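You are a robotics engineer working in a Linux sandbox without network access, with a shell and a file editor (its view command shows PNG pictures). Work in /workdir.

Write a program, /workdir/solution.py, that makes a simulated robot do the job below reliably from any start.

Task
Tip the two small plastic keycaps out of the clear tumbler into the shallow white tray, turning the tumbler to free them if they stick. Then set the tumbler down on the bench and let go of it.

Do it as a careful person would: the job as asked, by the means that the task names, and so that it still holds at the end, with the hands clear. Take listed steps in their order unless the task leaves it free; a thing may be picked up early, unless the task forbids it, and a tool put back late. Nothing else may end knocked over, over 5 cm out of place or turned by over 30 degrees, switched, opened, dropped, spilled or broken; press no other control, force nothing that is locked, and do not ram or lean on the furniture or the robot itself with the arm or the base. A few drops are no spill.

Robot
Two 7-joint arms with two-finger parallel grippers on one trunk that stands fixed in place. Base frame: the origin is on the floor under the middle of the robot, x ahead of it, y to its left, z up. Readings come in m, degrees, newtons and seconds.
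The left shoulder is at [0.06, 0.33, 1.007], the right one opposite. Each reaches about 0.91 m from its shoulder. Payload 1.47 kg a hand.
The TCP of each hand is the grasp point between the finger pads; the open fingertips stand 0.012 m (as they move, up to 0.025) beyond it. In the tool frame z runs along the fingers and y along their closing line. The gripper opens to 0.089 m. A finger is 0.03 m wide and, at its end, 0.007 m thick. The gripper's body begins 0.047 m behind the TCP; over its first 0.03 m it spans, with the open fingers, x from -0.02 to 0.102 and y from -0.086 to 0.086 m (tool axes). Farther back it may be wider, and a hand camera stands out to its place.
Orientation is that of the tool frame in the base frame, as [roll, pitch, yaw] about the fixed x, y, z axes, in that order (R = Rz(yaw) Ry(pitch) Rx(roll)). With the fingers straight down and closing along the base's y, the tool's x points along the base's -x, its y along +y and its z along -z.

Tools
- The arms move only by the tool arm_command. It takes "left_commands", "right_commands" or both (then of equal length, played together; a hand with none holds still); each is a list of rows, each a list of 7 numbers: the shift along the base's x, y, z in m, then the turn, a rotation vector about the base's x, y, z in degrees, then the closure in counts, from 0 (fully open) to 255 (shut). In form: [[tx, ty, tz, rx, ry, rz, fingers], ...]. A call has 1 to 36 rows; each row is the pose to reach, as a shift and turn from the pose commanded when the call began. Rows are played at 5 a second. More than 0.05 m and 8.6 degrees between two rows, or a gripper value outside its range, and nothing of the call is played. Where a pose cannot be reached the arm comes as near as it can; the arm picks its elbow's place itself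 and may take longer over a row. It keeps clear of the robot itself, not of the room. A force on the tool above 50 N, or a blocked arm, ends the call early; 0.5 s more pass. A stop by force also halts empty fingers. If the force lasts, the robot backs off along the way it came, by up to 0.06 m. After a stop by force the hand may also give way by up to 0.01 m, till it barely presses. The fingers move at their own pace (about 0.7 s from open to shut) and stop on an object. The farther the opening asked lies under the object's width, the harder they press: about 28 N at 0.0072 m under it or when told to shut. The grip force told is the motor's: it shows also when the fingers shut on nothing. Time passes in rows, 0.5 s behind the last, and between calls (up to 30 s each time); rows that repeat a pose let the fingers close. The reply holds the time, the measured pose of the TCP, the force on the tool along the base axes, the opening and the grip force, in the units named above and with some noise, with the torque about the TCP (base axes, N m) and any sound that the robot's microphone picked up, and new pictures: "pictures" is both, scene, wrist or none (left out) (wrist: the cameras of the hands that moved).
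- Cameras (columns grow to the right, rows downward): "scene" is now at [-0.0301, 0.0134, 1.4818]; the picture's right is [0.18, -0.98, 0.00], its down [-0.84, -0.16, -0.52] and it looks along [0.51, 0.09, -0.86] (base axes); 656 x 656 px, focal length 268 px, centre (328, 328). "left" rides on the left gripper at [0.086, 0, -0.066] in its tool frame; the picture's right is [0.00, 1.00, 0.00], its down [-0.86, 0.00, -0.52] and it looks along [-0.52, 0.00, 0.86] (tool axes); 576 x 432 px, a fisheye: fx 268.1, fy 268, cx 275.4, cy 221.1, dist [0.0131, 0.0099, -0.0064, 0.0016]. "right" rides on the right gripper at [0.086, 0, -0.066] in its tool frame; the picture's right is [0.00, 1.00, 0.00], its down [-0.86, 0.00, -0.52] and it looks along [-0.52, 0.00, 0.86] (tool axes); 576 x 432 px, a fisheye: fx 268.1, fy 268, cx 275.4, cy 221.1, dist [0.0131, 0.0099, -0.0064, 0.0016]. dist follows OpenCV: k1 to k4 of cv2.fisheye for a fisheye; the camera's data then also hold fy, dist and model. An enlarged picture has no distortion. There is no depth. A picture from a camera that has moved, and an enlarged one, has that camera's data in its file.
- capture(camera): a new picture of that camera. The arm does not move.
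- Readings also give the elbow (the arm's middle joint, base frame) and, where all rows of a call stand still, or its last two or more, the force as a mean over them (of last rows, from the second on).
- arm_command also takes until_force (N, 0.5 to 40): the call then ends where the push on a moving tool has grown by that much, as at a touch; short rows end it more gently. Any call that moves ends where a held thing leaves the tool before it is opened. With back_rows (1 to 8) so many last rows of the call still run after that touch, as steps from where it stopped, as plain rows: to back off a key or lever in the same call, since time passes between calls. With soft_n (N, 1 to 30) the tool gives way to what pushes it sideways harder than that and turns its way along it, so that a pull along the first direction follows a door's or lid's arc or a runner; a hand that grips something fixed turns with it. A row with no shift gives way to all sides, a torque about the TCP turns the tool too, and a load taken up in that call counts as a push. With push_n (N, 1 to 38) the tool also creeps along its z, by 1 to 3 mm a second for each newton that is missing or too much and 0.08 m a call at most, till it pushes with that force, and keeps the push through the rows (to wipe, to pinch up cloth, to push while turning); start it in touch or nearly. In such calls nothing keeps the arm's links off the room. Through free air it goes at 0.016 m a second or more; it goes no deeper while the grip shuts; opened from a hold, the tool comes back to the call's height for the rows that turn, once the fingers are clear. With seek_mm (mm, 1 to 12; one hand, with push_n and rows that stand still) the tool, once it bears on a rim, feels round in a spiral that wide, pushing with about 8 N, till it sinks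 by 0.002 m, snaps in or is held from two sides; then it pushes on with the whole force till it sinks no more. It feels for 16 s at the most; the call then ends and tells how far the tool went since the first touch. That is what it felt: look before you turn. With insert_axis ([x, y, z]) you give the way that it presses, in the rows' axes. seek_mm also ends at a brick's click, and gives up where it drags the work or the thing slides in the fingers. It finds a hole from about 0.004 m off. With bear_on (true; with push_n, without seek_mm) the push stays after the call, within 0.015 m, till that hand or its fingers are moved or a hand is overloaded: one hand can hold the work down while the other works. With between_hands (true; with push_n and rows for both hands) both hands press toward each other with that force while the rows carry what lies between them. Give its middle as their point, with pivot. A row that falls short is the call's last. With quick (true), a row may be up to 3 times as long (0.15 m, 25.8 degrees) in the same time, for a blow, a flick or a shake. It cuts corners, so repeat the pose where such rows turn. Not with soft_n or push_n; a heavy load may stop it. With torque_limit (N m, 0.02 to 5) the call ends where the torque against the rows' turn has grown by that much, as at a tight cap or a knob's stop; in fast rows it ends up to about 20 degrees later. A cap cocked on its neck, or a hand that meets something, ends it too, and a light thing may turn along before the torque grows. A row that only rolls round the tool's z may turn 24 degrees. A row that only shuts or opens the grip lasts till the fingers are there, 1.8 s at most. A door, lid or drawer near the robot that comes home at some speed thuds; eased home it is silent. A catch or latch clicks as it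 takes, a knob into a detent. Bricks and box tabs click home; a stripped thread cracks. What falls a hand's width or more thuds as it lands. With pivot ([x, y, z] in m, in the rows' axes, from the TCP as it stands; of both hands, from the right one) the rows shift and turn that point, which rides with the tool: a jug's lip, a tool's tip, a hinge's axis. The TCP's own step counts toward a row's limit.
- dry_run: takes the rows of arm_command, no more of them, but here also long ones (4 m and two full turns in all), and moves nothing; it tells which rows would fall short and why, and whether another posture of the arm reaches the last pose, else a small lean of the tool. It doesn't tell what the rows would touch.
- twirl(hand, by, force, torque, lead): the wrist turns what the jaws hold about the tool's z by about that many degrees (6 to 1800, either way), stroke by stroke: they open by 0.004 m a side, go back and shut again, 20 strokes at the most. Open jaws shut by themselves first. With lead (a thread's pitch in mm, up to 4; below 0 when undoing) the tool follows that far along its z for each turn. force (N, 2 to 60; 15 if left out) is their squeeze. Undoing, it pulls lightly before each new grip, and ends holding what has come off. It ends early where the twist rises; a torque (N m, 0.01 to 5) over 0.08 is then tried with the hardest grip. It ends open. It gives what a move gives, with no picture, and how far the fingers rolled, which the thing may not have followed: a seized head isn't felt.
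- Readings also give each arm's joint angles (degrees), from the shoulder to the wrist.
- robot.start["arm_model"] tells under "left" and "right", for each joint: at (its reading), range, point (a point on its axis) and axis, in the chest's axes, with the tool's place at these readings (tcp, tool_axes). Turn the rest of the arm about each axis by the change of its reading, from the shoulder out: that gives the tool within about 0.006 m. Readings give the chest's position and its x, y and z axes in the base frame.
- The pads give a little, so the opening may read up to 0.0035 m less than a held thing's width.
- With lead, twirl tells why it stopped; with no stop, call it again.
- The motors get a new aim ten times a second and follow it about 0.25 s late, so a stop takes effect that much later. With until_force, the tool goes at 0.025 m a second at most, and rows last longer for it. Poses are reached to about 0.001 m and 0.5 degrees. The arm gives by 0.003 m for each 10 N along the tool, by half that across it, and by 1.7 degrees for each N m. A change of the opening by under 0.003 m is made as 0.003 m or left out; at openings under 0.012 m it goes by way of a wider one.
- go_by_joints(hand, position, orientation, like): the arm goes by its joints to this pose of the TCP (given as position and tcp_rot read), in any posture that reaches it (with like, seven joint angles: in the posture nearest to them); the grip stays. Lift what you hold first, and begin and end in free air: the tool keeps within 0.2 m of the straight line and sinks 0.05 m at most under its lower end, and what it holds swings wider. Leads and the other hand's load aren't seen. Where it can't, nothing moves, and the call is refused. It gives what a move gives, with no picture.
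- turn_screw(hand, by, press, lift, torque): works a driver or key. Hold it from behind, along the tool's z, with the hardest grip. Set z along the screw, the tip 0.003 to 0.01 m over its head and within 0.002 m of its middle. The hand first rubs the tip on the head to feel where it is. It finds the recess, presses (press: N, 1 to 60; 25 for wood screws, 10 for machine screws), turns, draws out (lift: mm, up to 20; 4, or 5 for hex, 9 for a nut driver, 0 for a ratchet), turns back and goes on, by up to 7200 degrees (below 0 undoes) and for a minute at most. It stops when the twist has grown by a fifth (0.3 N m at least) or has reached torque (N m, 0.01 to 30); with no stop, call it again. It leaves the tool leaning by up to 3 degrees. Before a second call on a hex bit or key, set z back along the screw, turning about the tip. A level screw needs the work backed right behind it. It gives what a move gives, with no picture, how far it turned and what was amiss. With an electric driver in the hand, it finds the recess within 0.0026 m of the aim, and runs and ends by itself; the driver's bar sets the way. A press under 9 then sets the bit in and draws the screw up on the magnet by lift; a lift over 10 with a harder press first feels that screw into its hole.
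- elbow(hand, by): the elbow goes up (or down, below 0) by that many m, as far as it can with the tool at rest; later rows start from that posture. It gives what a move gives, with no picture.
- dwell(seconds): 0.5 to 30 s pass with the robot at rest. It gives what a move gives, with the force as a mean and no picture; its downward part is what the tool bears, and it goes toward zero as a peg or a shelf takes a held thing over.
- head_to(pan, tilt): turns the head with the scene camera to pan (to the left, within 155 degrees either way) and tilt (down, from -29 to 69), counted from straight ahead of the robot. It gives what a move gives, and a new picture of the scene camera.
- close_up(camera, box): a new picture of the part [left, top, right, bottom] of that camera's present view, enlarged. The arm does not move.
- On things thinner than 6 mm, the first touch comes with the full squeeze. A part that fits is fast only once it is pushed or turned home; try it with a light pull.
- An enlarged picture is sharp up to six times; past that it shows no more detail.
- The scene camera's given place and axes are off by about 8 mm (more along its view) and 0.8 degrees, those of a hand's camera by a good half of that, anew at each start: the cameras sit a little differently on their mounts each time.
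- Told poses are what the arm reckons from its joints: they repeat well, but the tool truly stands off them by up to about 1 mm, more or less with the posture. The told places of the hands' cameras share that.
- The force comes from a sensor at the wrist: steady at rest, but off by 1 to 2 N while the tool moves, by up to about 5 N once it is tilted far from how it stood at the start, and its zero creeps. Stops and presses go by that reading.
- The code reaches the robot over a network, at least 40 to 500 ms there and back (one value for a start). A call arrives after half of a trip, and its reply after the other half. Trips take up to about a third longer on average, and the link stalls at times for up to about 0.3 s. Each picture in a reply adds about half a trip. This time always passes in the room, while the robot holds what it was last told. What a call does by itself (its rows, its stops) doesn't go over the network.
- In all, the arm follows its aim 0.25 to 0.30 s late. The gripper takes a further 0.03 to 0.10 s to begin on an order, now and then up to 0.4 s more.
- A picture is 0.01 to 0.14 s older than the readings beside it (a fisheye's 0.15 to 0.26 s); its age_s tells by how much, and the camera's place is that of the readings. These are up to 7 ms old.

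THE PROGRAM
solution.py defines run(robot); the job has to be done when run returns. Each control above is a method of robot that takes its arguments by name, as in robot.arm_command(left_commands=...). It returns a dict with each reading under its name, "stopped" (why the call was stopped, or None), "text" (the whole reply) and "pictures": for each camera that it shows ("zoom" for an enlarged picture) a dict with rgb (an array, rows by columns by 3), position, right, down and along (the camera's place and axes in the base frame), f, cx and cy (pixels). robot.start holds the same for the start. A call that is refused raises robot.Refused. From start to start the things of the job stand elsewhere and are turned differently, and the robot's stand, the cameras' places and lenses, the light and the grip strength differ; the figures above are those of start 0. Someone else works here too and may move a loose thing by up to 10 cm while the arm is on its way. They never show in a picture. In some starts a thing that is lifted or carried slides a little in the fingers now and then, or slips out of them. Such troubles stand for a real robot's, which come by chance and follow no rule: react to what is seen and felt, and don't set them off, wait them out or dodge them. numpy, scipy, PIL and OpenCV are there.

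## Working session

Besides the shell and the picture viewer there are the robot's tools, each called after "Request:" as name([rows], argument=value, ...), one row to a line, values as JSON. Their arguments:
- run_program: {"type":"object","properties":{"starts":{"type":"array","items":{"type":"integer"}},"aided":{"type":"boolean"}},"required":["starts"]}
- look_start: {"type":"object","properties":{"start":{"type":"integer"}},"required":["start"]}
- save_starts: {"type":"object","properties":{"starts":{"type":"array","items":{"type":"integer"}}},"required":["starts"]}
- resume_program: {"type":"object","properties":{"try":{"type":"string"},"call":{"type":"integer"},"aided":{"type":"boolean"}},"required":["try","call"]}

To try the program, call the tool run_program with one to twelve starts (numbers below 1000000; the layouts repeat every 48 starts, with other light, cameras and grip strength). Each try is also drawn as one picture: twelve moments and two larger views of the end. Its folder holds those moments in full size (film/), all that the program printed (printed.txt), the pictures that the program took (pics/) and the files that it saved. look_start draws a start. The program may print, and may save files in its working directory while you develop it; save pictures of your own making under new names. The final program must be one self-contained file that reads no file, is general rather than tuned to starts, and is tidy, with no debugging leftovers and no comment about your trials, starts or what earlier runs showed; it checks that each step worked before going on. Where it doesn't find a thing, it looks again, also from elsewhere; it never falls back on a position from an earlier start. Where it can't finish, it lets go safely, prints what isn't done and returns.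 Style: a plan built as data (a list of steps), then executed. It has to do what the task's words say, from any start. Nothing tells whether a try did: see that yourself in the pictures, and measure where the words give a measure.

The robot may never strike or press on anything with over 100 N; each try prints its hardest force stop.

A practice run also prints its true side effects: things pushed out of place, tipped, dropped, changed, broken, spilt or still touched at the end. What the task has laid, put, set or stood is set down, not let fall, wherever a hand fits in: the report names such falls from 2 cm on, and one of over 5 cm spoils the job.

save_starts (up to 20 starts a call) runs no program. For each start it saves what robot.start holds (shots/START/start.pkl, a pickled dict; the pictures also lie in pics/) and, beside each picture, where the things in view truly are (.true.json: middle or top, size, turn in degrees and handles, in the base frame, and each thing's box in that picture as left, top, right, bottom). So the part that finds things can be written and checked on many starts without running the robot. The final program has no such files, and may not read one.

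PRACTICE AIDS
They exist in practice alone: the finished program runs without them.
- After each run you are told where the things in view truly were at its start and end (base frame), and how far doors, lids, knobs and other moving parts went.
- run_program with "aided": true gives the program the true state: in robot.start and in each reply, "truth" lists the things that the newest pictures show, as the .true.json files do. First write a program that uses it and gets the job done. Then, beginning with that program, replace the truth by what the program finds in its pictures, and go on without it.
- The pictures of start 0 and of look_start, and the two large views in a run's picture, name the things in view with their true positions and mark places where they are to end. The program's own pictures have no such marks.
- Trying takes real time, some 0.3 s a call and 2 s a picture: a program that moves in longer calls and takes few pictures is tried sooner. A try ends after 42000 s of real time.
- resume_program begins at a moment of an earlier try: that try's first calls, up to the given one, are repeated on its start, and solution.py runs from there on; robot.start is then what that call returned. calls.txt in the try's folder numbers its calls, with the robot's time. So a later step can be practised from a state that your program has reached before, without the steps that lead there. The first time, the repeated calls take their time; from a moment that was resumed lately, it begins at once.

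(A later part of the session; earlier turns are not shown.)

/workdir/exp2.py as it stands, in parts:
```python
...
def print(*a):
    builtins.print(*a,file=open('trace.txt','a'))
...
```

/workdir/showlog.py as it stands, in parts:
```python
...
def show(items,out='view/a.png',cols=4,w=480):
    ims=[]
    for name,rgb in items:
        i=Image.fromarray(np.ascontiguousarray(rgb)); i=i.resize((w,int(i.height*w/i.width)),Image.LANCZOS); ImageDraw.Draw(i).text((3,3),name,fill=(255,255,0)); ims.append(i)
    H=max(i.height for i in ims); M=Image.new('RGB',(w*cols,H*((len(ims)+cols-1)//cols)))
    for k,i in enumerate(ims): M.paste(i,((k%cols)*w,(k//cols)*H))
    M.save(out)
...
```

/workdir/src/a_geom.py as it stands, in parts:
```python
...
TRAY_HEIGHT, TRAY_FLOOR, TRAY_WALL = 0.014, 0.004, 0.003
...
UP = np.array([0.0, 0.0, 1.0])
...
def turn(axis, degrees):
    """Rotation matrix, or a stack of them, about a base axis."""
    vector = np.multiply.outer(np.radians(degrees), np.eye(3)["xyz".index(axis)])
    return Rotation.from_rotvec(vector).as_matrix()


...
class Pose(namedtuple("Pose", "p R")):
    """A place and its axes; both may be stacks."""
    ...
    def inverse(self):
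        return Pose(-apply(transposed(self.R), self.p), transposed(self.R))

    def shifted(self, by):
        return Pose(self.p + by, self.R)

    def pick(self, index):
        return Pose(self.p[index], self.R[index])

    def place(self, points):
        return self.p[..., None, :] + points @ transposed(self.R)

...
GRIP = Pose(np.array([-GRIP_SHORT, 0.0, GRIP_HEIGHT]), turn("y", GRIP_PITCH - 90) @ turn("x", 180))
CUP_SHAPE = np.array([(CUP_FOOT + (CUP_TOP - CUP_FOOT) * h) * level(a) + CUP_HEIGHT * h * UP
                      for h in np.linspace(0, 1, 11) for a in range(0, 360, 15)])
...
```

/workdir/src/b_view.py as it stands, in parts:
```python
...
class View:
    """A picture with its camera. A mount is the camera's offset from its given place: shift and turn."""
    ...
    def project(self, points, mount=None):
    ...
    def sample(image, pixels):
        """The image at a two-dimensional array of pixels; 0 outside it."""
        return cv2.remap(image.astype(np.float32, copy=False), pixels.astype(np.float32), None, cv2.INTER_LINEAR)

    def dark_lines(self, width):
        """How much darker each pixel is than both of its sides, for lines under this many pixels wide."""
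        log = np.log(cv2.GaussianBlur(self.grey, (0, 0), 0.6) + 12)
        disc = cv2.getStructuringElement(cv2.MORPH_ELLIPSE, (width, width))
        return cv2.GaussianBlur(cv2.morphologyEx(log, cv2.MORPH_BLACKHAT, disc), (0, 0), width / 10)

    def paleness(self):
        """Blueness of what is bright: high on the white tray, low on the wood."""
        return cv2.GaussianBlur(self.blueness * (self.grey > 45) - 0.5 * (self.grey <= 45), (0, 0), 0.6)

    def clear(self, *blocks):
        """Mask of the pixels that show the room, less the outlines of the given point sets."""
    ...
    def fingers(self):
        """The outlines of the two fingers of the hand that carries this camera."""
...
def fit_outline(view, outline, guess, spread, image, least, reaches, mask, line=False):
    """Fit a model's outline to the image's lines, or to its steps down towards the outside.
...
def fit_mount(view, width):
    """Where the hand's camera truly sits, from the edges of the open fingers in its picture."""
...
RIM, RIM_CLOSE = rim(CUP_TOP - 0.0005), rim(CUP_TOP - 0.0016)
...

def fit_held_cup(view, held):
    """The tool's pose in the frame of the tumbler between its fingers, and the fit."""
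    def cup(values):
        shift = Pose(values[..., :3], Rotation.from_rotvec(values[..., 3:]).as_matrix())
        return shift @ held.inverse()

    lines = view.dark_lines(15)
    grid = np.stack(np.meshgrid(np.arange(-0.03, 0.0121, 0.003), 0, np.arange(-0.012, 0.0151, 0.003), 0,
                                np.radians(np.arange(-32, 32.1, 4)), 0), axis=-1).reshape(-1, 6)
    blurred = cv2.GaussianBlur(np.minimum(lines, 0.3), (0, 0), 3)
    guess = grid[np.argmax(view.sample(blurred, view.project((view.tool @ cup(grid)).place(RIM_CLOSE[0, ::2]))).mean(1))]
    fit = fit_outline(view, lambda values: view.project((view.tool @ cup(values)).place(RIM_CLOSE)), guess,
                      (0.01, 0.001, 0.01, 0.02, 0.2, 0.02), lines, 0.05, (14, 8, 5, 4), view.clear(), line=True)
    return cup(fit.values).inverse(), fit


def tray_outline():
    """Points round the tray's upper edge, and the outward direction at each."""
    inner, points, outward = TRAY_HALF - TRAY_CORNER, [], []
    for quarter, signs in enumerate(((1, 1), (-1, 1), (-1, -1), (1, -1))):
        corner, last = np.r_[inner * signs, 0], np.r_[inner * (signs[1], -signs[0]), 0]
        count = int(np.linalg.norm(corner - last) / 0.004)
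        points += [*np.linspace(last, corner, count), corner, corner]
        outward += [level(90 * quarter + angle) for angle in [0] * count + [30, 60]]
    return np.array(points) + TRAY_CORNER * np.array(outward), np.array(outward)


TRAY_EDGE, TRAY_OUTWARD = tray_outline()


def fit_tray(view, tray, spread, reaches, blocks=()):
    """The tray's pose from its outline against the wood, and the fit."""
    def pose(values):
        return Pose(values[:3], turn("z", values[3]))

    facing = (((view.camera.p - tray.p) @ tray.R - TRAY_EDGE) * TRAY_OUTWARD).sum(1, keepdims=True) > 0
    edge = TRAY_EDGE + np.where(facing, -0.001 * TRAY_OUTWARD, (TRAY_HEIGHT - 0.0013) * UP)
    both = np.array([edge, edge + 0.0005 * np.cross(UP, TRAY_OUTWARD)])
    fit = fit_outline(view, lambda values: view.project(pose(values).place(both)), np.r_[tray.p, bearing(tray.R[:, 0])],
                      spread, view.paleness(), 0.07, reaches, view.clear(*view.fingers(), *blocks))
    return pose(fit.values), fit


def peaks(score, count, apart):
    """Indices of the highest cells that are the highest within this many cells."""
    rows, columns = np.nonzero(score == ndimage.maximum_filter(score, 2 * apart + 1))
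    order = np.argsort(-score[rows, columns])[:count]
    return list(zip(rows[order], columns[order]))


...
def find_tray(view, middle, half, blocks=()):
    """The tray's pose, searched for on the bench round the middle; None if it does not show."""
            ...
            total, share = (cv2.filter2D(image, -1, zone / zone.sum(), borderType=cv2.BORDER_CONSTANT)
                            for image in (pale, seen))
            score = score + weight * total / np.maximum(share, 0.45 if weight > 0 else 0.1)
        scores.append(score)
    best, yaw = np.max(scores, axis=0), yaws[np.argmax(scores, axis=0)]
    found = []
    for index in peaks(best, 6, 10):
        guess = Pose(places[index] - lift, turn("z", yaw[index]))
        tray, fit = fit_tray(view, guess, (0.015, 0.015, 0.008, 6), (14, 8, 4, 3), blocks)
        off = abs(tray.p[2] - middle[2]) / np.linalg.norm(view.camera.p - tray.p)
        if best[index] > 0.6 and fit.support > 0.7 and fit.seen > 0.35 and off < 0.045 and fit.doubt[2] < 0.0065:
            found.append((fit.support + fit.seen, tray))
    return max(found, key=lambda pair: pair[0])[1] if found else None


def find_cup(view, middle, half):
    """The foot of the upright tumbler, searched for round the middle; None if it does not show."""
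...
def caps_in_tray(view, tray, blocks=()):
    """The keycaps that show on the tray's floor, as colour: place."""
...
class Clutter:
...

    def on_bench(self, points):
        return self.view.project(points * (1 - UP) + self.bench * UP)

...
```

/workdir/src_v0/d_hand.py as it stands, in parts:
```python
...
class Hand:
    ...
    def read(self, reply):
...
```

```bash
cd /workdir && ls runs | tail -30 && cat runs/005_*/calls.txt | head -60; ls runs/005_* | head -30; cat showlog.py; cat t7.py; cat plan0.py | head -40
```

```text
002_start0
003_start0
004_start0
004_start15
004_start2
004_start7
005_start1
005_start10
005_start3
005_start4
005_start5
005_start6
005_start8
005_start9
1 3.0 s arm_command
2 6.4 s arm_command
3 7.6 s head_to
4 7.7 s close_up
5 14.4 s go_by_joints
6 14.5 s capture
7 17.1 s arm_command
8 17.2 s capture
9 19.3 s arm_command
10 19.4 s capture
11 21.1 s arm_command
12 21.2 s capture
13 23.1 s arm_command
14 23.2 s capture
15 25.9 s arm_command
16 26.1 s capture
17 30.2 s arm_command
18 30.3 s capture
19 32.8 s arm_command
20 32.9 s capture
21 36.0 s arm_command
22 36.1 s capture
23 40.5 s arm_command
24 40.5 s capture
25 44.3 s arm_command
26 44.4 s capture
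27 48.9 s arm_command
28 49.0 s capture
29 52.9 s arm_command
30 53.0 s capture
31 57.1 s arm_command
32 57.2 s capture
33 61.3 s arm_command
34 61.4 s capture
35 63.2 s arm_command
36 63.2 s capture
37 66.2 s arm_command
38 66.3 s capture
39 71.8 s arm_command
40 71.9 s capture
41 74.7 s arm_command
42 74.8 s capture
43 76.4 s arm_command
44 78.4 s arm_command
45 78.5 s capture
1 3.1 s arm_command
2 6.1 s arm_command
3 7.2 s head_to
4 7.4 s close_up
5 12.2 s go_by_joints
6 12.3 s capture
7 14.8 s arm_command
8 14.9 s capture
9 17.0 s arm_command
10 17.2 s capture
11 18.9 s arm_command
12 19.0 s capture
13 20.9 s arm_command
14 21.0 s capture
15 24.3 s arm_command
runs/005_start1:
calls.txt
film
film.png
log.pkl
pics
printed.txt
solution.py
trace.txt

runs/005_start10:
calls.txt
film
film.png
log.pkl
pics
printed.txt
solution.py
trace.txt

runs/005_start3:
calls.txt
film
film.png
log.pkl
pics
printed.txt
solution.py
trace.txt

import sys,pickle,numpy as np
from PIL import Image,ImageDraw
def show(items,out='view/a.png',cols=4,w=480):
    ims=[]
    for name,rgb in items:
        i=Image.fromarray(np.ascontiguousarray(rgb)); i=i.resize((w,int(i.height*w/i.width)),Image.LANCZOS); ImageDraw.Draw(i).text((3,3),name,fill=(255,255,0)); ims.append(i)
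    H=max(i.height for i in ims); M=Image.new('RGB',(w*cols,H*((len(ims)+cols-1)//cols)))
    for k,i in enumerate(ims): M.paste(i,((k%cols)*w,(k//cols)*H))
    M.save(out)
if __name__=='__main__':
    items=[]
    for a in sys.argv[1:]:
        run,tags=a.split(':'); log=pickle.load(open(f'runs/{run}/log.pkl','rb'))
        for t in tags.split(','):
            items+=[(run+' '+t,e['pic']['rgb']) for e in log if str(e['tag'])==t][:1]
    show(items)
exec(open('src/a_geom.py').read()); exec(open('src/b_view.py').read())
import pickle,glob,sys,time
from showlog import show
np.set_printoptions(precision=0,suppress=True,linewidth=200)
items=[]
for f in sorted(glob.glob('runs/00[45]_*/log.pkl')):
    log=pickle.load(open(f,'rb')); T={}; out=f.split('/')[1][4:]; mount=np.zeros(6)
    for e in log:
        for t in e['truth']: T[t['name']]=t
        tag=e['tag']
        if tag not in('zoom','high','near','ready','check','away'): continue
        v=View(e['pic'],e['pose'] and Pose(*e['pose']))
        cup=np.array(T['tumbler']['centre'])-.046*UP; tp=np.array(T['weighing tray']['centre'])-.007*UP
        if tag=='high': mount=fit_mount(v,e['width']).values
        v.mount=mount; out+=' |'+tag
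        if tag in('zoom','high','near','away'):
            c=find_cup(v,*((np.array([.72,0,.74]),.42) if tag=='zoom' else (cup+[.03,.03,0],.18))); out+=' C'+(str((c-cup)*1e3) if c is not None else '-')
        if tag in('zoom','high','ready','check'):
            bl=[(v.tool@fit_held_cup(v,GRIP)[0].inverse()).place(CUP_SHAPE)] if tag in('ready','check') else []
            r=find_tray(v,*((np.array([.72,0,.74]),.42) if tag=='zoom' else (tp+[.03,.03,0],.2)),bl); out+=' T'+(str((r.p-tp)*1e3)+''.join(k[0] for k in caps_in_tray(v,r,bl)) if r else '-')
        if tag=='zoom':
            cl=Clutter(v,c,r); im=e['pic']['rgb'].copy(); im[cl.feet]//=2; im[cl.things&~cl.feet,0]=255; im[cl.top==0,1]=0; items.append((out[:8],im))
    print(out.replace('.',''))
show(items[:8],w=400)
from kin import *
import pickle,json,glob,sys,time
np.set_printoptions(precision=3,suppress=True,linewidth=170)
H,RR=0.092,0.039
def Rz(a): return Rot.from_euler('z',a,degrees=True).as_matrix()
def Ry(a): return Rot.from_euler('y',a,degrees=True).as_matrix()
def grip(al,g,back=0.004):
    a=np.radians(al)
    return np.array([-back,0,g]),np.array([[np.sin(a),0,np.cos(a)],[0,-1,0],[np.cos(a),0,-np.sin(a)]]).T
HAND=np.array([[sx*.012,sy*.042,.015,.004] for sx in(-1,1) for sy in(-1,1)]+[[sx*.008,sy*.072,z,.012] for sx in(-1,1) for sy in(-1,1) for z in(-.05,-.07)]
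 +[[0,sy*.02,-.11,.04] for sy in(-1,1)]+[[0,0,-.16,.043],[0,0,-.21,.045],[0,0,-.25,.047]]+[[.088,sy*.008,z,.014] for sy in(-1,1) for z in(-.06,-.08)])
def low(arm,q):
    p,R,P,W=arm.fk(q)
    h=(p[:,None,2]+np.einsum('nj,kj->nk',R[:,2],HAND[:,:3])-HAND[:,3]).min(1)
    w=P[:,4,2]-0.05-0.04*np.abs(W[:,5,2])
    return h,np.minimum(w,P[:,3,2]-0.08),P
def truth(s):
    th={}
    for f in glob.glob(f'shots/{s}/pics/*.true.json'):
        for t in json.load(open(f))['things']: th[t['name']]=t
    return th
def pourpose(aim,psi,th,phi,gp,gR):
    RT=Rz(psi)@Ry(th)@Rz(phi)
    lip=Rz(-phi)@np.array([RR,0,0])+[0,0,H]
    return aim+np.einsum('nij,nj->ni',RT,gp-lip),RT@gR
def plan(st,hand,cup,tray,al=18,g=0.04,TH=125,lipz=0.025):
    arm=Arm(st,hand); gp,gR=grip(al,g); sh=arm.pt[0]
    b0=np.degrees(np.arctan2(*(cup-sh)[1::-1])); b1=np.degrees(np.arctan2(*(tray-sh)[1::-1]))
    rng=np.random.default_rng(0)
    gam=np.repeat(b0+np.arange(-45,46,15),60)
    q=rng.uniform(arm.lo,arm.hi,(len(gam),7)); q[:,:4]=arm.q0[:4]+rng.normal(0,.4,(len(gam),4))
    RT=Rz(gam); q,e=arm.ik(q,cup+RT@gp,RT@gR,40,0.2)
    h,w,P=low(arm,q); ok=(e<1e-3)&(w>0.77)&(P[:,3,2]>1.0)
    q,gam=q[ok],gam[ok]
    if not len(q): return []
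    _,i=np.unique(np.c_[gam,np.round(q[:,[2,4,6]]/0.7)],axis=0,return_index=True); q,gam=q[i],gam[i]
    opts=[(ph,b1+dy-np.degrees(np.arctan2(np.sin(np.radians(ph)),np.cos(np.radians(ph))*np.cos(np.radians(TH))))*1) for ph in(-70,-55,-40,-20,20,40,55,70) for dy in(-40,-20,0,20,40)]
    phi=np.tile([o[0] for o in opts],len(q)); psi=np.tile([o[1] for o in opts],len(q))
    q=np.repeat(q,len(opts),0); gam=np.repeat(gam,len(opts)); q0=q.copy()
    p0=cup+Rz(gam)@gp+[0,0,.03]; R0=Rz(gam)@gR
```

```bash
cd /workdir && python3 -c "
import pickle
s=pickle.load(open('shots/0/start.pkl','rb'))
for k,v in s.items():
    print(k, str(v)[:300] if k not in ('pictures',) else {c:{kk:(vv if kk!='rgb' else vv.shape) for kk,vv in p.items()} for c,p in v.items()})
"; nproc
```

```text
stopped None
text time_s: 0.0
left_position: [0.4235, 0.1845, 1.0419]
left_tcp_rot: [-180.0, 0.1, 179.9]
left_contact_force: [0.0, 0.0, 0.0]
left_ft_torque: [0.0, 0.0, 0.0]
left_gripper_width: 0.0887
left_finger_force: 0.1
left_joint angles: [64.6, -21.8, -36.1, 121.7, -13.0, 76.6, -146.5]
left_elbow: [0.058, 0.4059,
time_s 0.0
left_position [0.4235, 0.1845, 1.0419]
left_tcp_rot [-180.0, 0.1, 179.9]
left_contact_force [0.0, 0.0, 0.0]
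left_ft_torque [0.0, 0.0, 0.0]
left_gripper_width 0.0887
left_finger_force 0.1
left_joint angles [64.6, -21.8, -36.1, 121.7, -13.0, 76.6, -146.5]
left_elbow [0.058, 0.4059, 1.295]
right_position [0.4512, -0.1041, 1.0483]
right_tcp_rot [180.0, 0.0, 179.9]
right_contact_force [0.0, 0.0, 0.0]
right_ft_torque [0.0, 0.0, 0.0]
right_gripper_width 0.0887
right_finger_force 0.0
right_joint angles [31.1, -5.4, -1.0, 109.5, -0.1, 75.9, -149.9]
right_elbow [0.081, -0.3179, 1.304]
chest position [-0.0, 0.0003, 1.0069]
chest axes [[1.0, -0.0004, 0.0], [0.0004, 1.0, 0.0], [0.0, 0.0, 1.0]]
head pan, tilt [10.6, 59.0]
pictures {'scene': {'position': array([-0.0301,  0.0134,  1.4818]), 'right': array([ 0.1831, -0.9831,  0.    ]), 'down': array([-0.8425, -0.1569, -0.5153]), 'along': array([ 0.5066,  0.0944, -0.857 ]), 'f': 267.8, 'cx': 328.0, 'cy': 328.0, 'age_s': 0.114, 'rgb': (656, 656, 3)}, 'right': {'position': array([ 0.3653, -0.1032,  1.1149]), 'right': array([ 2.e-03,  1.e+00, -3.e-04]), 'down': array([ 0.8557, -0.0015,  0.5176]), 'along': array([ 0.5176, -0.0013, -0.8557]), 'f': 268.1, 'cx': 275.4, 'cy': 221.1, 'fy': 268.0, 'dist': array([ 0.0131,  0.0099, -0.0064,  0.0016]), 'model': 'fisheye', 'age_s': 0.195, 'rgb': (432, 576, 3)}, 'left': {'position': array([0.3372, 0.1849, 1.1071]), 'right': array([2.8e-03, 1.0e+00, 1.0e-04]), 'down': array([ 0.8554, -0.0024,  0.518 ]), 'along': array([ 0.518 , -0.0013, -0.8554]), 'f': 268.1, 'cx': 275.4, 'cy': 221.1, 'fy': 268.0, 'dist': array([ 0.0131,  0.0099, -0.0064,  0.0016]), 'model': 'fisheye', 'age_s': 0.227, 'rgb': (432, 576, 3)}}
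arm_model {'left': {'at': [64.58, -21.78, -36.09, 121.66, -13.04, 76.55, -146.49], 'range': [[-175.0, 175.0], [-116.0, 118.0], [-175.0, 175.0], [-3.0, 181.0], [-175.0, 175.0], [-95.0, 178.0], [-175.0, 175.0]], 'point': [[0.06, 0.33, 0.0], [0.06, 0.33, 0.0], [0.0133, 0.4282, 0.2721], [0.0582, 0.4059, 0.2878], 
2
```

```bash
cd /workdir && python3 showlog.py 005_start6:zoom,high,near,lifted,over,ready,brink,check && cat runs/005_start6/printed.txt | head -20; cat runs/005_start6/trace.txt | cut -c1-200 | head -30
```

```text
Choice(cost=np.float64(0.9893587432162121), side='right', yaw=np.float64(-9.883686487863962), joints=array([ 0.6292,  0.6574,  0.4543,  1.5531, -1.735 ,  1.2205,  2.0715]), pour=Pour(spot=array([0.013
high w 0.0887 F [-0.8 -0.5 -2.1] None cup [0.7, 0.12, 0.786] 0 tray [ 0.689 -0.187] caps [[253.0, 151.0, 17.0], [274.0, 165.0, 17.0]]
near w 0.0887 F [-0.8 -0.7 -2. ] None cup [0.7, 0.12, 0.786] 0 tray [ 0.689 -0.187] caps []
at w 0.0887 F [-0.1 -0.5 -1.7] None cup [0.7, 0.12, 0.786] 0 tray [ 0.689 -0.187] caps [[253.0, 151.0, 17.0], [274.0, 165.0, 17.0]]
shut w 0.0752 F [-0.97 -0.35 -1.89] None cup [0.7, 0.12, 0.786] 0 tray [ 0.689 -0.187] caps [[253.0, 151.0, 17.0], [274.0, 165.0, 17.0]]
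lifted w 0.0752 F [-0.94 -0.53 -4.68] None cup [0.699, 0.12, 0.81] 0 tray [ 0.689 -0.187] caps [[253.0, 152.0, 41.0], [273.0, 165.0, 41.0]]
over w 0.0771 F [-0.9 -0.4 -4.8] None cup [0.719, -0.112, 0.793] 2 tray [ 0.685 -0.213] caps [[91.0, 22.0, 24.0], [115.0, 28.0, 24.0]]
Pour(spot=array([0.0133, 0.    , 0.    ]), heading=np.float64(195.0), spin=np.float64(15.0))
ready w 0.0771 F [ 0.  -0.1 -3.1] None cup [0.713, -0.13, 0.815] 61 tray [ 0.676 -0.233] caps [[123.0, 36.0, 48.0], [126.0, 15.0, 44.0]]
brink w 0.0768 F [ 0.2 -0.5 -2.8] None cup [0.699, -0.158, 0.795] 72 tray [ 0.676 -0.233] caps [[92.0, 28.0, 25.0], [91.0, 15.0, 26.0]]
90 w 0.0768 F [0.1 0.5 2.1] None cup [0.699, -0.161, 0.791] 79 tray [ 0.676 -0.234] caps [[92.0, 27.0, 23.0], [92.0, 14.0, 23.0]]
93 w 0.0768 F [0.8 0.1 4.7] None cup [0.698, -0.163, 0.791] 82 tray [ 0.676 -0.234] caps [[92.0, 27.0, 24.0], [92.0, 14.0, 24.0]]
96 w 0.0768 F [ 1.3 -0.1  2.5] None cup [0.696, -0.165, 0.791] 85 tray [ 0.675 -0.234] caps [[92.0, 26.0, 26.0], [90.0, 13.0, 25.0]]
99 w 0.0768 F [-0.1 -0.3 -2.8] None cup [0.696, -0.167, 0.794] 88 tray [ 0.675 -0.234] caps [[92.0, 26.0, 29.0], [91.0, 12.0, 29.0]]
102 w 0.0768 F [-0.1 -0.4 -3. ] None cup [0.697, -0.169, 0.799] 91 tray [ 0.675 -0.234] caps [[90.0, 24.0, 36.0], [89.0, 11.0, 35.0]]
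105 w 0.0768 F [-0.1 -0.2 -3.1] None cup [0.695, -0.172, 0.802] 94 tray [ 0.675 -0.234] caps [[89.0, 25.0, 40.0], [88.0, 12.0, 39.0]]
108 w 0.0768 F [-0.1 -0.4 -3.2] None cup [0.695, -0.174, 0.804] 96 tray [ 0.675 -0.234] caps [[88.0, 24.0, 43.0], [87.0, 11.0, 42.0]]
111 w 0.0768 F [-0.2 -0.3 -3. ] None cup [0.694, -0.177, 0.806] 100 tray [ 0.675 -0.234] caps [[86.0, 24.0, 47.0], [85.0, 11.0, 46.0]]
114 w 0.0768 F [-0.1 -0.1 -3.1] None cup [0.693, -0.18, 0.809] 102 tray [ 0.675 -0.234] caps [[6.0, 14.0, 9.0], [41.0, 1.0, 37.0]]
117 w 0.0768 F [-0.3 -0.3 -3.3] None cup [0.693, -0.182, 0.811] 105 tray [ 0.675 -0.234] caps [[6.0, 14.0, 9.0], [-18.0, -22.0, 11.0]]
raised w 0.0768 F [-0.2 -0.4 -3.3] None cup [0.693, -0.182, 0.831] 105 tray [ 0.675 -0.234] caps [[6.0, 14.0, 9.0], [-18.0, -22.0, 11.0]]
check w 0.0764 F [ 0.2  0.  -2.9] None cup [0.7, -0.155, 0.808] 41 tray [ 0.675 -0.234] caps [[6.0, 14.0, 9.0], [-18.0, -22.0, 11.0]]
back w 0.0764 F [-0.9 -0.3 -4.8] None cup [0.709, 0.117, 0.795] 19 tray [ 0.675 -0.234] caps [[6.0, 14.0, 9.0], [-19.0, -22.0, 11.0]]
down w 0.0764 F [-0.7 -0.8 -2.6] stopped in row 3 (right hand): the force on the tool changed by as much as was asked; the commanded pose now lies on the row's line, as far along as the tool got cup [
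away w 0.0887 F [-0.7 -0.2 -2. ] None cup [0.728, 0.112, 0.786] 0 tray [ 0.675 -0.234] caps [[6.0, 14.0, 9.0], [-19.0, -22.0, 11.0]]
RESULT [[6.0, 14.0, 9.0], [-18.0, -22.0, 11.0]] Pour(spot=array([0.0133, 0.    , 0.    ]), heading=np.float64(195.0), spin=np.float64(15.0))
```

View /workdir/view/a.png

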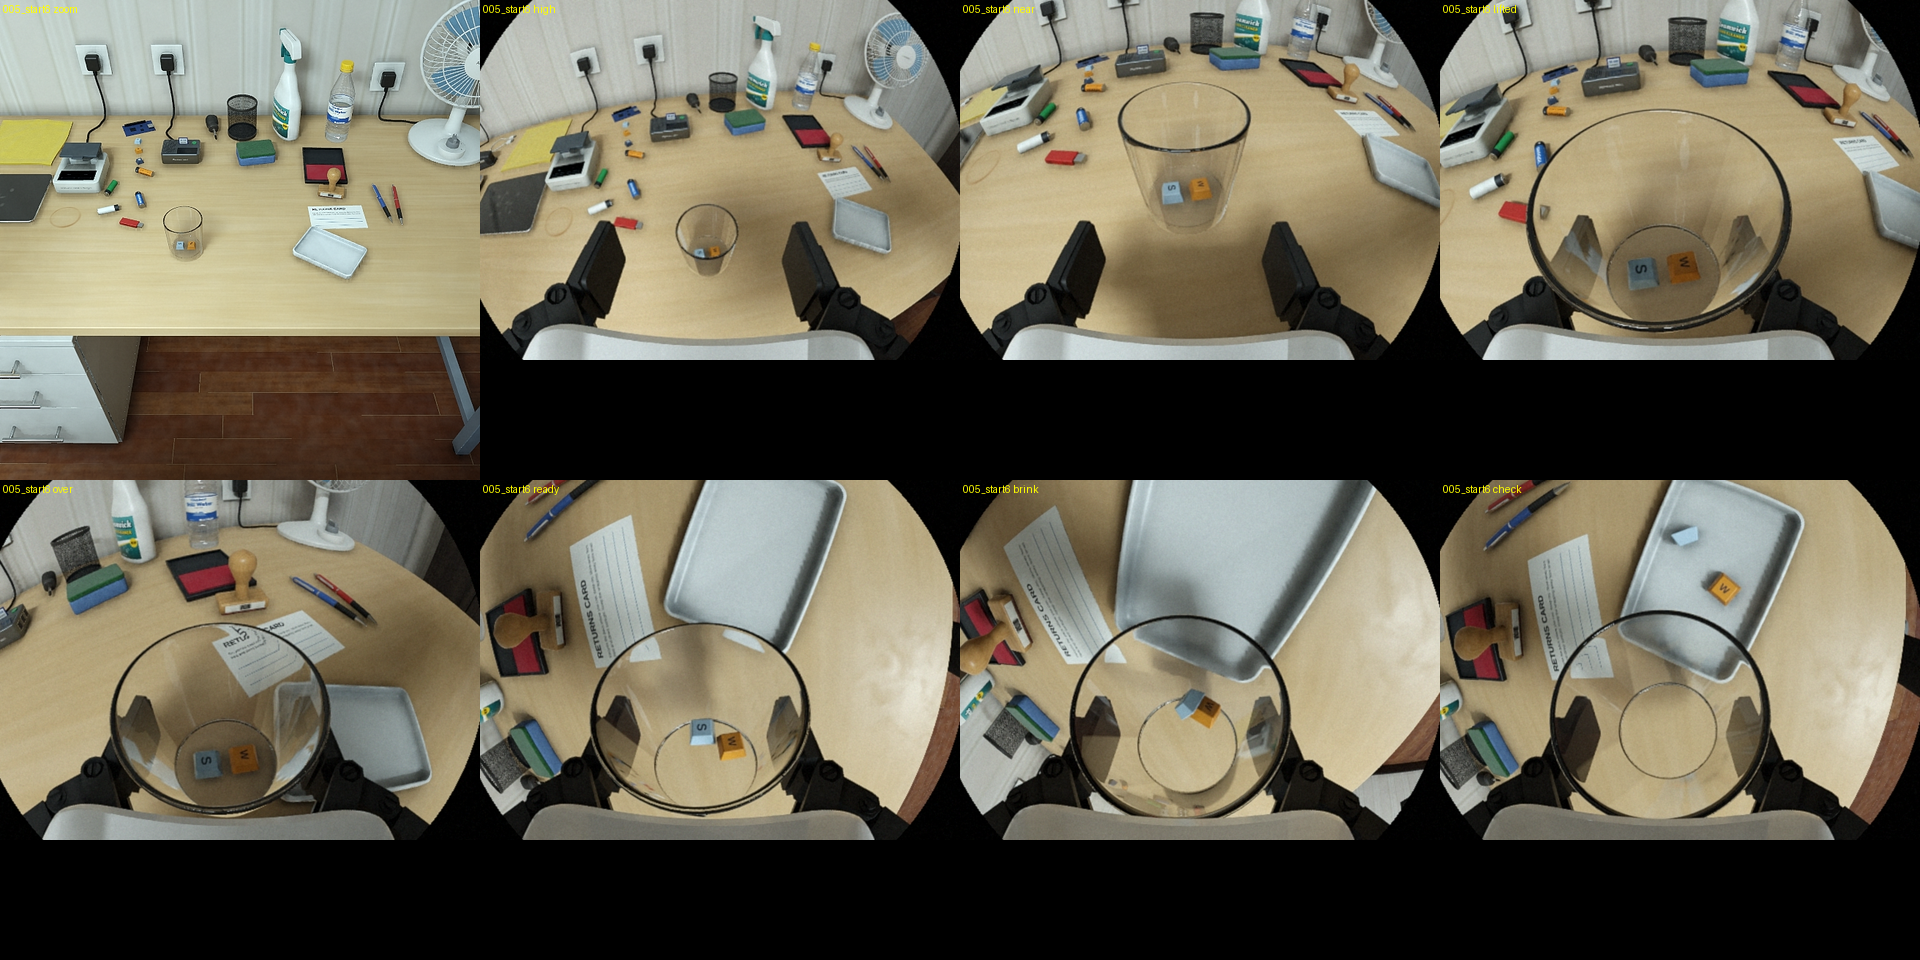

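```bash
cd /workdir && cp -r src src_v1 && python3 - <<'EOF'
import re
p='src/b_view.py'; s=open(p).read()
old=s[s.index("def fit_held_cup"):s.index("def tray_outline")]
new='''def fit_held_cup(view):
    """The tool's pose in the frame of the tumbler between its fingers, and the fit."""
    def cup(values):
        shift = Pose(values[..., :3], Rotation.from_rotvec(values[..., 3:]).as_matrix())
        return shift @ GRIP.inverse()

    def pixels(values, points):
        return view.project((view.tool @ cup(values)).place(points))

    lines = view.dark_lines(15)
    grid = np.stack(np.meshgrid(np.arange(-0.045, 0.0151, 0.003), 0, np.arange(-0.012, 0.0241, 0.003), 0,
                                np.radians(np.arange(-36, 36.1, 4)), 0), axis=-1).reshape(-1, 6)
    blurred = cv2.GaussianBlur(np.minimum(lines, 0.3), (0, 0), 3)
    guess = grid[np.argmax(view.sample(blurred, pixels(grid, RIM_CLOSE[0, ::2])).mean(1))]
    fit = fit_outline(view, lambda values: pixels(values, RIM_CLOSE), guess, (0.01, 0.001, 0.01, 0.02, 0.2, 0.02),
                      lines, 0.05, (14, 8, 5, 4), view.clear(), line=True)
    return cup(fit.values).inverse(), fit


'''
s=s.replace(old,new)
old=s[s.index("def fit_tray"):s.index("def peaks")]
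new='''def fit_tray(view, tray, spread, blocks=()):
    """The tray's pose from its outline against the wood, and the fit. The spread is in the tray's axes, then its yaw."""
    def pose(values):
        return tray @ Pose(values[:3], turn("z", values[3]))

    facing = (((view.camera.p - tray.p) @ tray.R - TRAY_EDGE) * TRAY_OUTWARD).sum(1, keepdims=True) > 0
    edge = TRAY_EDGE + np.where(facing, -0.001 * TRAY_OUTWARD, (TRAY_HEIGHT - 0.0013) * UP)
    both = np.array([edge, edge + 0.0005 * np.cross(UP, TRAY_OUTWARD)])
    fit = fit_outline(view, lambda values: view.project(pose(values).place(both)), np.zeros(4), spread,
                      view.paleness(), 0.07, (14, 8, 4, 3), view.clear(*view.fingers(), *blocks))
    return pose(fit.values), fit


'''
s=s.replace(old,new)
s=s.replace("fit_tray(view, guess, (0.015, 0.015, 0.008, 6), (14, 8, 4, 3), blocks)","fit_tray(view, guess, (0.015, 0.015, 0.008, 6), blocks)")
s=s.replace('''def peaks(score''','''def follow_tray(view, tray, doubt, bench, blocks):
    """The tray's pose and the doubt about it, brought up to date by a view from the hand."""
    doubt = np.hypot(doubt, TRAY_DRIFT)
    near, fit = fit_tray(view, tray.at_height(bench), doubt, blocks)
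    elsewhere = find_tray(view, tray.at_height(bench).p, 0.2, blocks)
    if elsewhere:
        elsewhere, other = fit_tray(view, elsewhere.at_height(bench), TRAY_UNSEEN, blocks)
        if other.support > max(fit.support + 0.08, 0.7) or fit.seen < 0.15:
            return elsewhere, other.doubt
    if fit.support > 0.7 and fit.seen > 0.15:
        return near, fit.doubt
    return tray, TRAY_UNSEEN if fit.seen > 0.3 else doubt


def peaks(score''')
s=s.replace('''TRAY_EDGE, TRAY_OUTWARD = tray_outline()
''','''TRAY_EDGE, TRAY_OUTWARD = tray_outline()

# Doubt about the tray's pose before the hand has seen it, and what is added from one view to the next.
TRAY_UNSEEN, TRAY_DRIFT = np.array([0.015, 0.015, 0.0015, 5.0]), np.array([0.002, 0.002, 0.001, 1.5])
''')
s=s.replace('''    def on_bench(self, points):''','''    def shift(self, by):
        """Allow for the head's view having placed everything short by this much."""
        self.view.camera, self.bench = self.view.camera.shifted(by), self.bench + by[2]

    def on_bench(self, points):''')
open(p,'w').write(s)
p='src/a_geom.py'; s=open(p).read()
s=s.replace('''    def pick(self, index):''','''    def at_height(self, z):
        return Pose(self.p * (1 - UP) + z * UP, self.R)

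    def pick(self, index):''')
open(p,'w').write(s)
EOF
cat > t8.py <<'EOF'
exec(open('src/a_geom.py').read()); exec(open('src/b_view.py').read())
import pickle,glob,sys,time
np.set_printoptions(precision=0,suppress=True,linewidth=200)
rng=np.random.default_rng(int(sys.argv[1]) if len(sys.argv)>1 else 0)
for f in sorted(glob.glob('runs/00[45]_*/log.pkl')):
    log=pickle.load(open(f,'rb')); T={}; out=f.split('/')[1][4:]; mount=np.zeros(6); tray=None; t0=time.time()
    for e in log:
        for t in e['truth']: T[t['name']]=t
        tag=e['tag']
        if tag not in('high','near','lifted','over','ready','brink',90,102,'raised','check'): continue
        v=View(e['pic'],e['pose'] and Pose(*e['pose']))
        cup=np.array(T['tumbler']['centre'])-.046*UP; tp=Pose(np.array(T['weighing tray']['centre'])-.007*UP,turn('z',T['weighing tray']['yaw']))
        if tag=='high':
            fm=fit_mount(v,e['width']); mount=fm.values; tray=tp@Pose(rng.normal(0,.008,3)*(1-UP),turn('z',rng.normal(0,2))); doubt=TRAY_UNSEEN; out+=' m%.2f'%fm.support; continue
        v.mount=mount
        if tag=='near': bench=find_cup(v,cup,.1)[2]; out+=' b%.1f'%((bench-.74)*1e3); continue
        held,fit=fit_held_cup(v); bl=[(v.tool@held.inverse()).place(CUP_SHAPE)]
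        tray,doubt=follow_tray(v,tray,doubt,bench,bl)
        out+=' |%s %.2f %s d%.0f'%(str(tag)[:3],fit.support,((tray.p-tp.p)@tp.R*1e3),doubt[:2].max()*1e3)+''.join(k[0] for k in caps_in_tray(v,tray,bl))
    print(out.replace('. ',' ').replace('.]',']').replace('-0',' 0').replace('  ',' '),'%.1f'%(time.time()-t0))
EOF
python3 t8.py
```

```text
start0 m1.00 b0.6 |lif 1.00 [-2 0 1] d3 |ove 1.00 [-2 0 1] d3 |rea 1.00 [ 0 0 1] d1 |bri 0.91 [ 0 0 0] d2 |90 0.96 [ 0 0 1] d3 |102 0.95 [ 0 0 1] d4 |rai 0.95 [ 0 0 1] d2ob |che 0.99 [ 0 0 1] d1ob 2.3
start15 m1.00 b 0.1 |lif 0.90 [3 6 1] d2 |ove 0.93 [5 3 0] d2 |rea 0.88 [ 4 0 2] d3b |bri 0.87 [1 0 1] d1 |90 0.87 [ 1 0 1] d1 |102 0.88 [ 1 0 1] d1 |rai 0.87 [ 1 0 1] d1b |che 0.87 [1 0 1] d2ob 2.2
start2 m1.00 b 0.4 |lif 0.88 [ -6 -10  0] d15 |ove 0.88 [ 4 0 0] d3 |rea 0.82 [ 0 0 0] d0 |bri 0.95 [ 1 0 0] d1 |90 0.86 [ 1 0 -1] d1 |102 0.95 [ 1 -1 0] d2 |rai 0.88 [ 1 -1 -1] d1ob |che 0.86 [ 1 0 0] d0ob 2.0
start7 m1.00 b 0.4 |lif 1.00 [3 1 0] d3 |ove 1.00 [265 13 -1] d3o |rea 0.88 [265 13 -1] d3 |bri 1.00 [265 13 -1] d4 |90 0.89 [265 13 -1] d4 |102 0.90 [265 13 -1] d5 |rai 0.89 [265 13 -1] d5 |che 0.88 [ 0 2 0] d0ob 2.3
start1 m1.00 b 0.8 |lif 0.91 [ 0 2 -1] d4 |ove 0.89 [ 1 0 -1] d2 |rea 1.00 [ 0 0 -1] d1 |bri 0.97 [ 0 -1 -1] d2 |90 0.84 [ 0 -1 -1] d3 |102 0.84 [ 0 -1 -1] d4 |rai 0.78 [ 0 -1 -1] d2ob |che 0.99 [ 0 0 -1] d0ob 2.2
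start10 m1.00 b 0.1 |lif 1.00 [-1 11 0] d15 |ove 1.00 [ 0 2 0] d2 |rea 1.00 [ 0 0 0] d0 |bri 1.00 [ 1 -1 0] d1 |90 1.00 [ 1 -1 0] d1 |102 1.00 [ 2 -1 0] d1 |rai 1.00 [ 3 -1 1] d1ob |che 1.00 [ 2 -2 -1] d0ob 2.0
start3 m1.00 b-1.0 |lif 1.00 [ 7 1 -1] d3 |ove 1.00 [ 7 1 -1] d4 |rea 0.98 [2 1 0] d1 |bri 1.00 [2 1 0] d2 |90 1.00 [2 1 0] d3 |102 1.00 [2 1 0] d4 |rai 0.92 [1 1 1] d2ob |che 0.98 [ 2 1 0] d1ob 2.2
start4 m1.00 b 0.6 |lif 1.00 [-4 2 0] d15 |ove 1.00 [-1 0 0] d2 |rea 1.00 [-1 2 -1] d3 |bri 1.00 [-1 1 -1] d3 |90 1.00 [-1 1 -1] d4 |102 1.00 [-1 1 -1] d4 |rai 1.00 [ 0 1 -1] d2ob |che 1.00 [ 0 1 -1] d3ob 2.2
start5 m1.00 b 0.3 |lif 0.93 [-1 4 0] d15 |ove 0.98 [-1 4 0] d15 |rea 0.92 [-1 0 -1] d0 |bri 0.91 [-2 0 -1] d1 |90 0.93 [-3 0 -2] d1 |102 0.88 [-3 0 -1] d1b |rai 0.84 [-3 0 -1] d1ob |che 0.93 [-1 0 -1] d0ob 2.3
start6 m1.00 b 0.1 |lif 1.00 [-3 -4 0] d2 |ove 1.00 [-21 17  0] d2 |rea 1.00 [ 1 -1 1] d1 |bri 1.00 [ 1 0 0] d2 |90 1.00 [ 2 0 1] d2 |102 1.00 [ 2 0 1] d3 |rai 1.00 [ 2 -1 1] d1ob |che 1.00 [ 1 -1 1] d1ob 2.4
start8 m1.00 b 0.6 |lif 1.00 [ 0 -7 0] d4 |ove 1.00 [-1 -3 -1] d2 |rea 1.00 [-1 -1 0] d0 |bri 1.00 [-2 -2 -1] d1 |90 1.00 [-1 -1 -1] d1 |102 1.00 [-1 -1 -1] d1 |rai 1.00 [-1 -1 -1] d1ob |che 1.00 [-1 -1 0] d0ob 2.2
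start9 m1.00 b0.8 |lif 1.00 [ 2 -3 0] d15 |ove 1.00 [ 2 -3 0] d15 |rea 1.00 [ 1 0 -1] d1 |bri 0.88 [ 1 0 -1] d2 |90 0.89 [ 1 0 -1] d3 |102 0.94 [ 1 0 -1] d4 |rai 0.95 [ 2 0 -1] d3ob |che 1.00 [1 0 0] d1ob 2.2
```

```bash
cd /workdir && cat > t9.py <<'EOF'
exec(open('src/a_geom.py').read()); exec(open('src/b_view.py').read())
import pickle,glob,sys,time
from showlog import show
np.set_printoptions(precision=4,suppress=True,linewidth=200)
items=[]
for f in sorted(glob.glob('runs/00[45]_*/log.pkl')):
    log=pickle.load(open(f,'rb')); T={}
    for e in log:
        for t in e['truth']: T[t['name']]=t
        tag=e['tag']
        if tag not in('high','lifted','over','ready'): continue
        v=View(e['pic'],e['pose'] and Pose(*e['pose']))
        if tag=='high': mount=fit_mount(v,e['width']).values; continue
        v.mount=mount
        held,fit=fit_held_cup(v); bl=[(v.tool@held.inverse()).place(CUP_SHAPE)]
        card=[t for n,t in T.items() if 'card' in n][0]
        c=np.array(card['centre']); c[2]=.74
        r=find_tray(v,c,0.05,bl)
        if r:
            r2,f2=fit_tray(v,r.at_height(.74),TRAY_UNSEEN,bl)
            print(f,tag,card['size'],r.p-c,f2.support,f2.seen)
            im=e['pic']['rgb'].copy()
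            for p in v.project(r2.place(TRAY_EDGE+TRAY_HEIGHT*UP)): cv2.circle(im,tuple(p.round().astype(int)),1,(255,0,0),-1)
            items.append((f,im))
show(items[:4],cols=2,w=576)
EOF
python3 t9.py
```

```text
runs/004_start0/log.pkl lifted [0.127, 0.076, 0.0] [-0.0424  0.0204  0.0029] 0.746268656716418 0.67
runs/004_start15/log.pkl lifted [0.127, 0.076, 0.0] [-0.0138 -0.0084 -0.0027] 0.851063829787234 0.47
```

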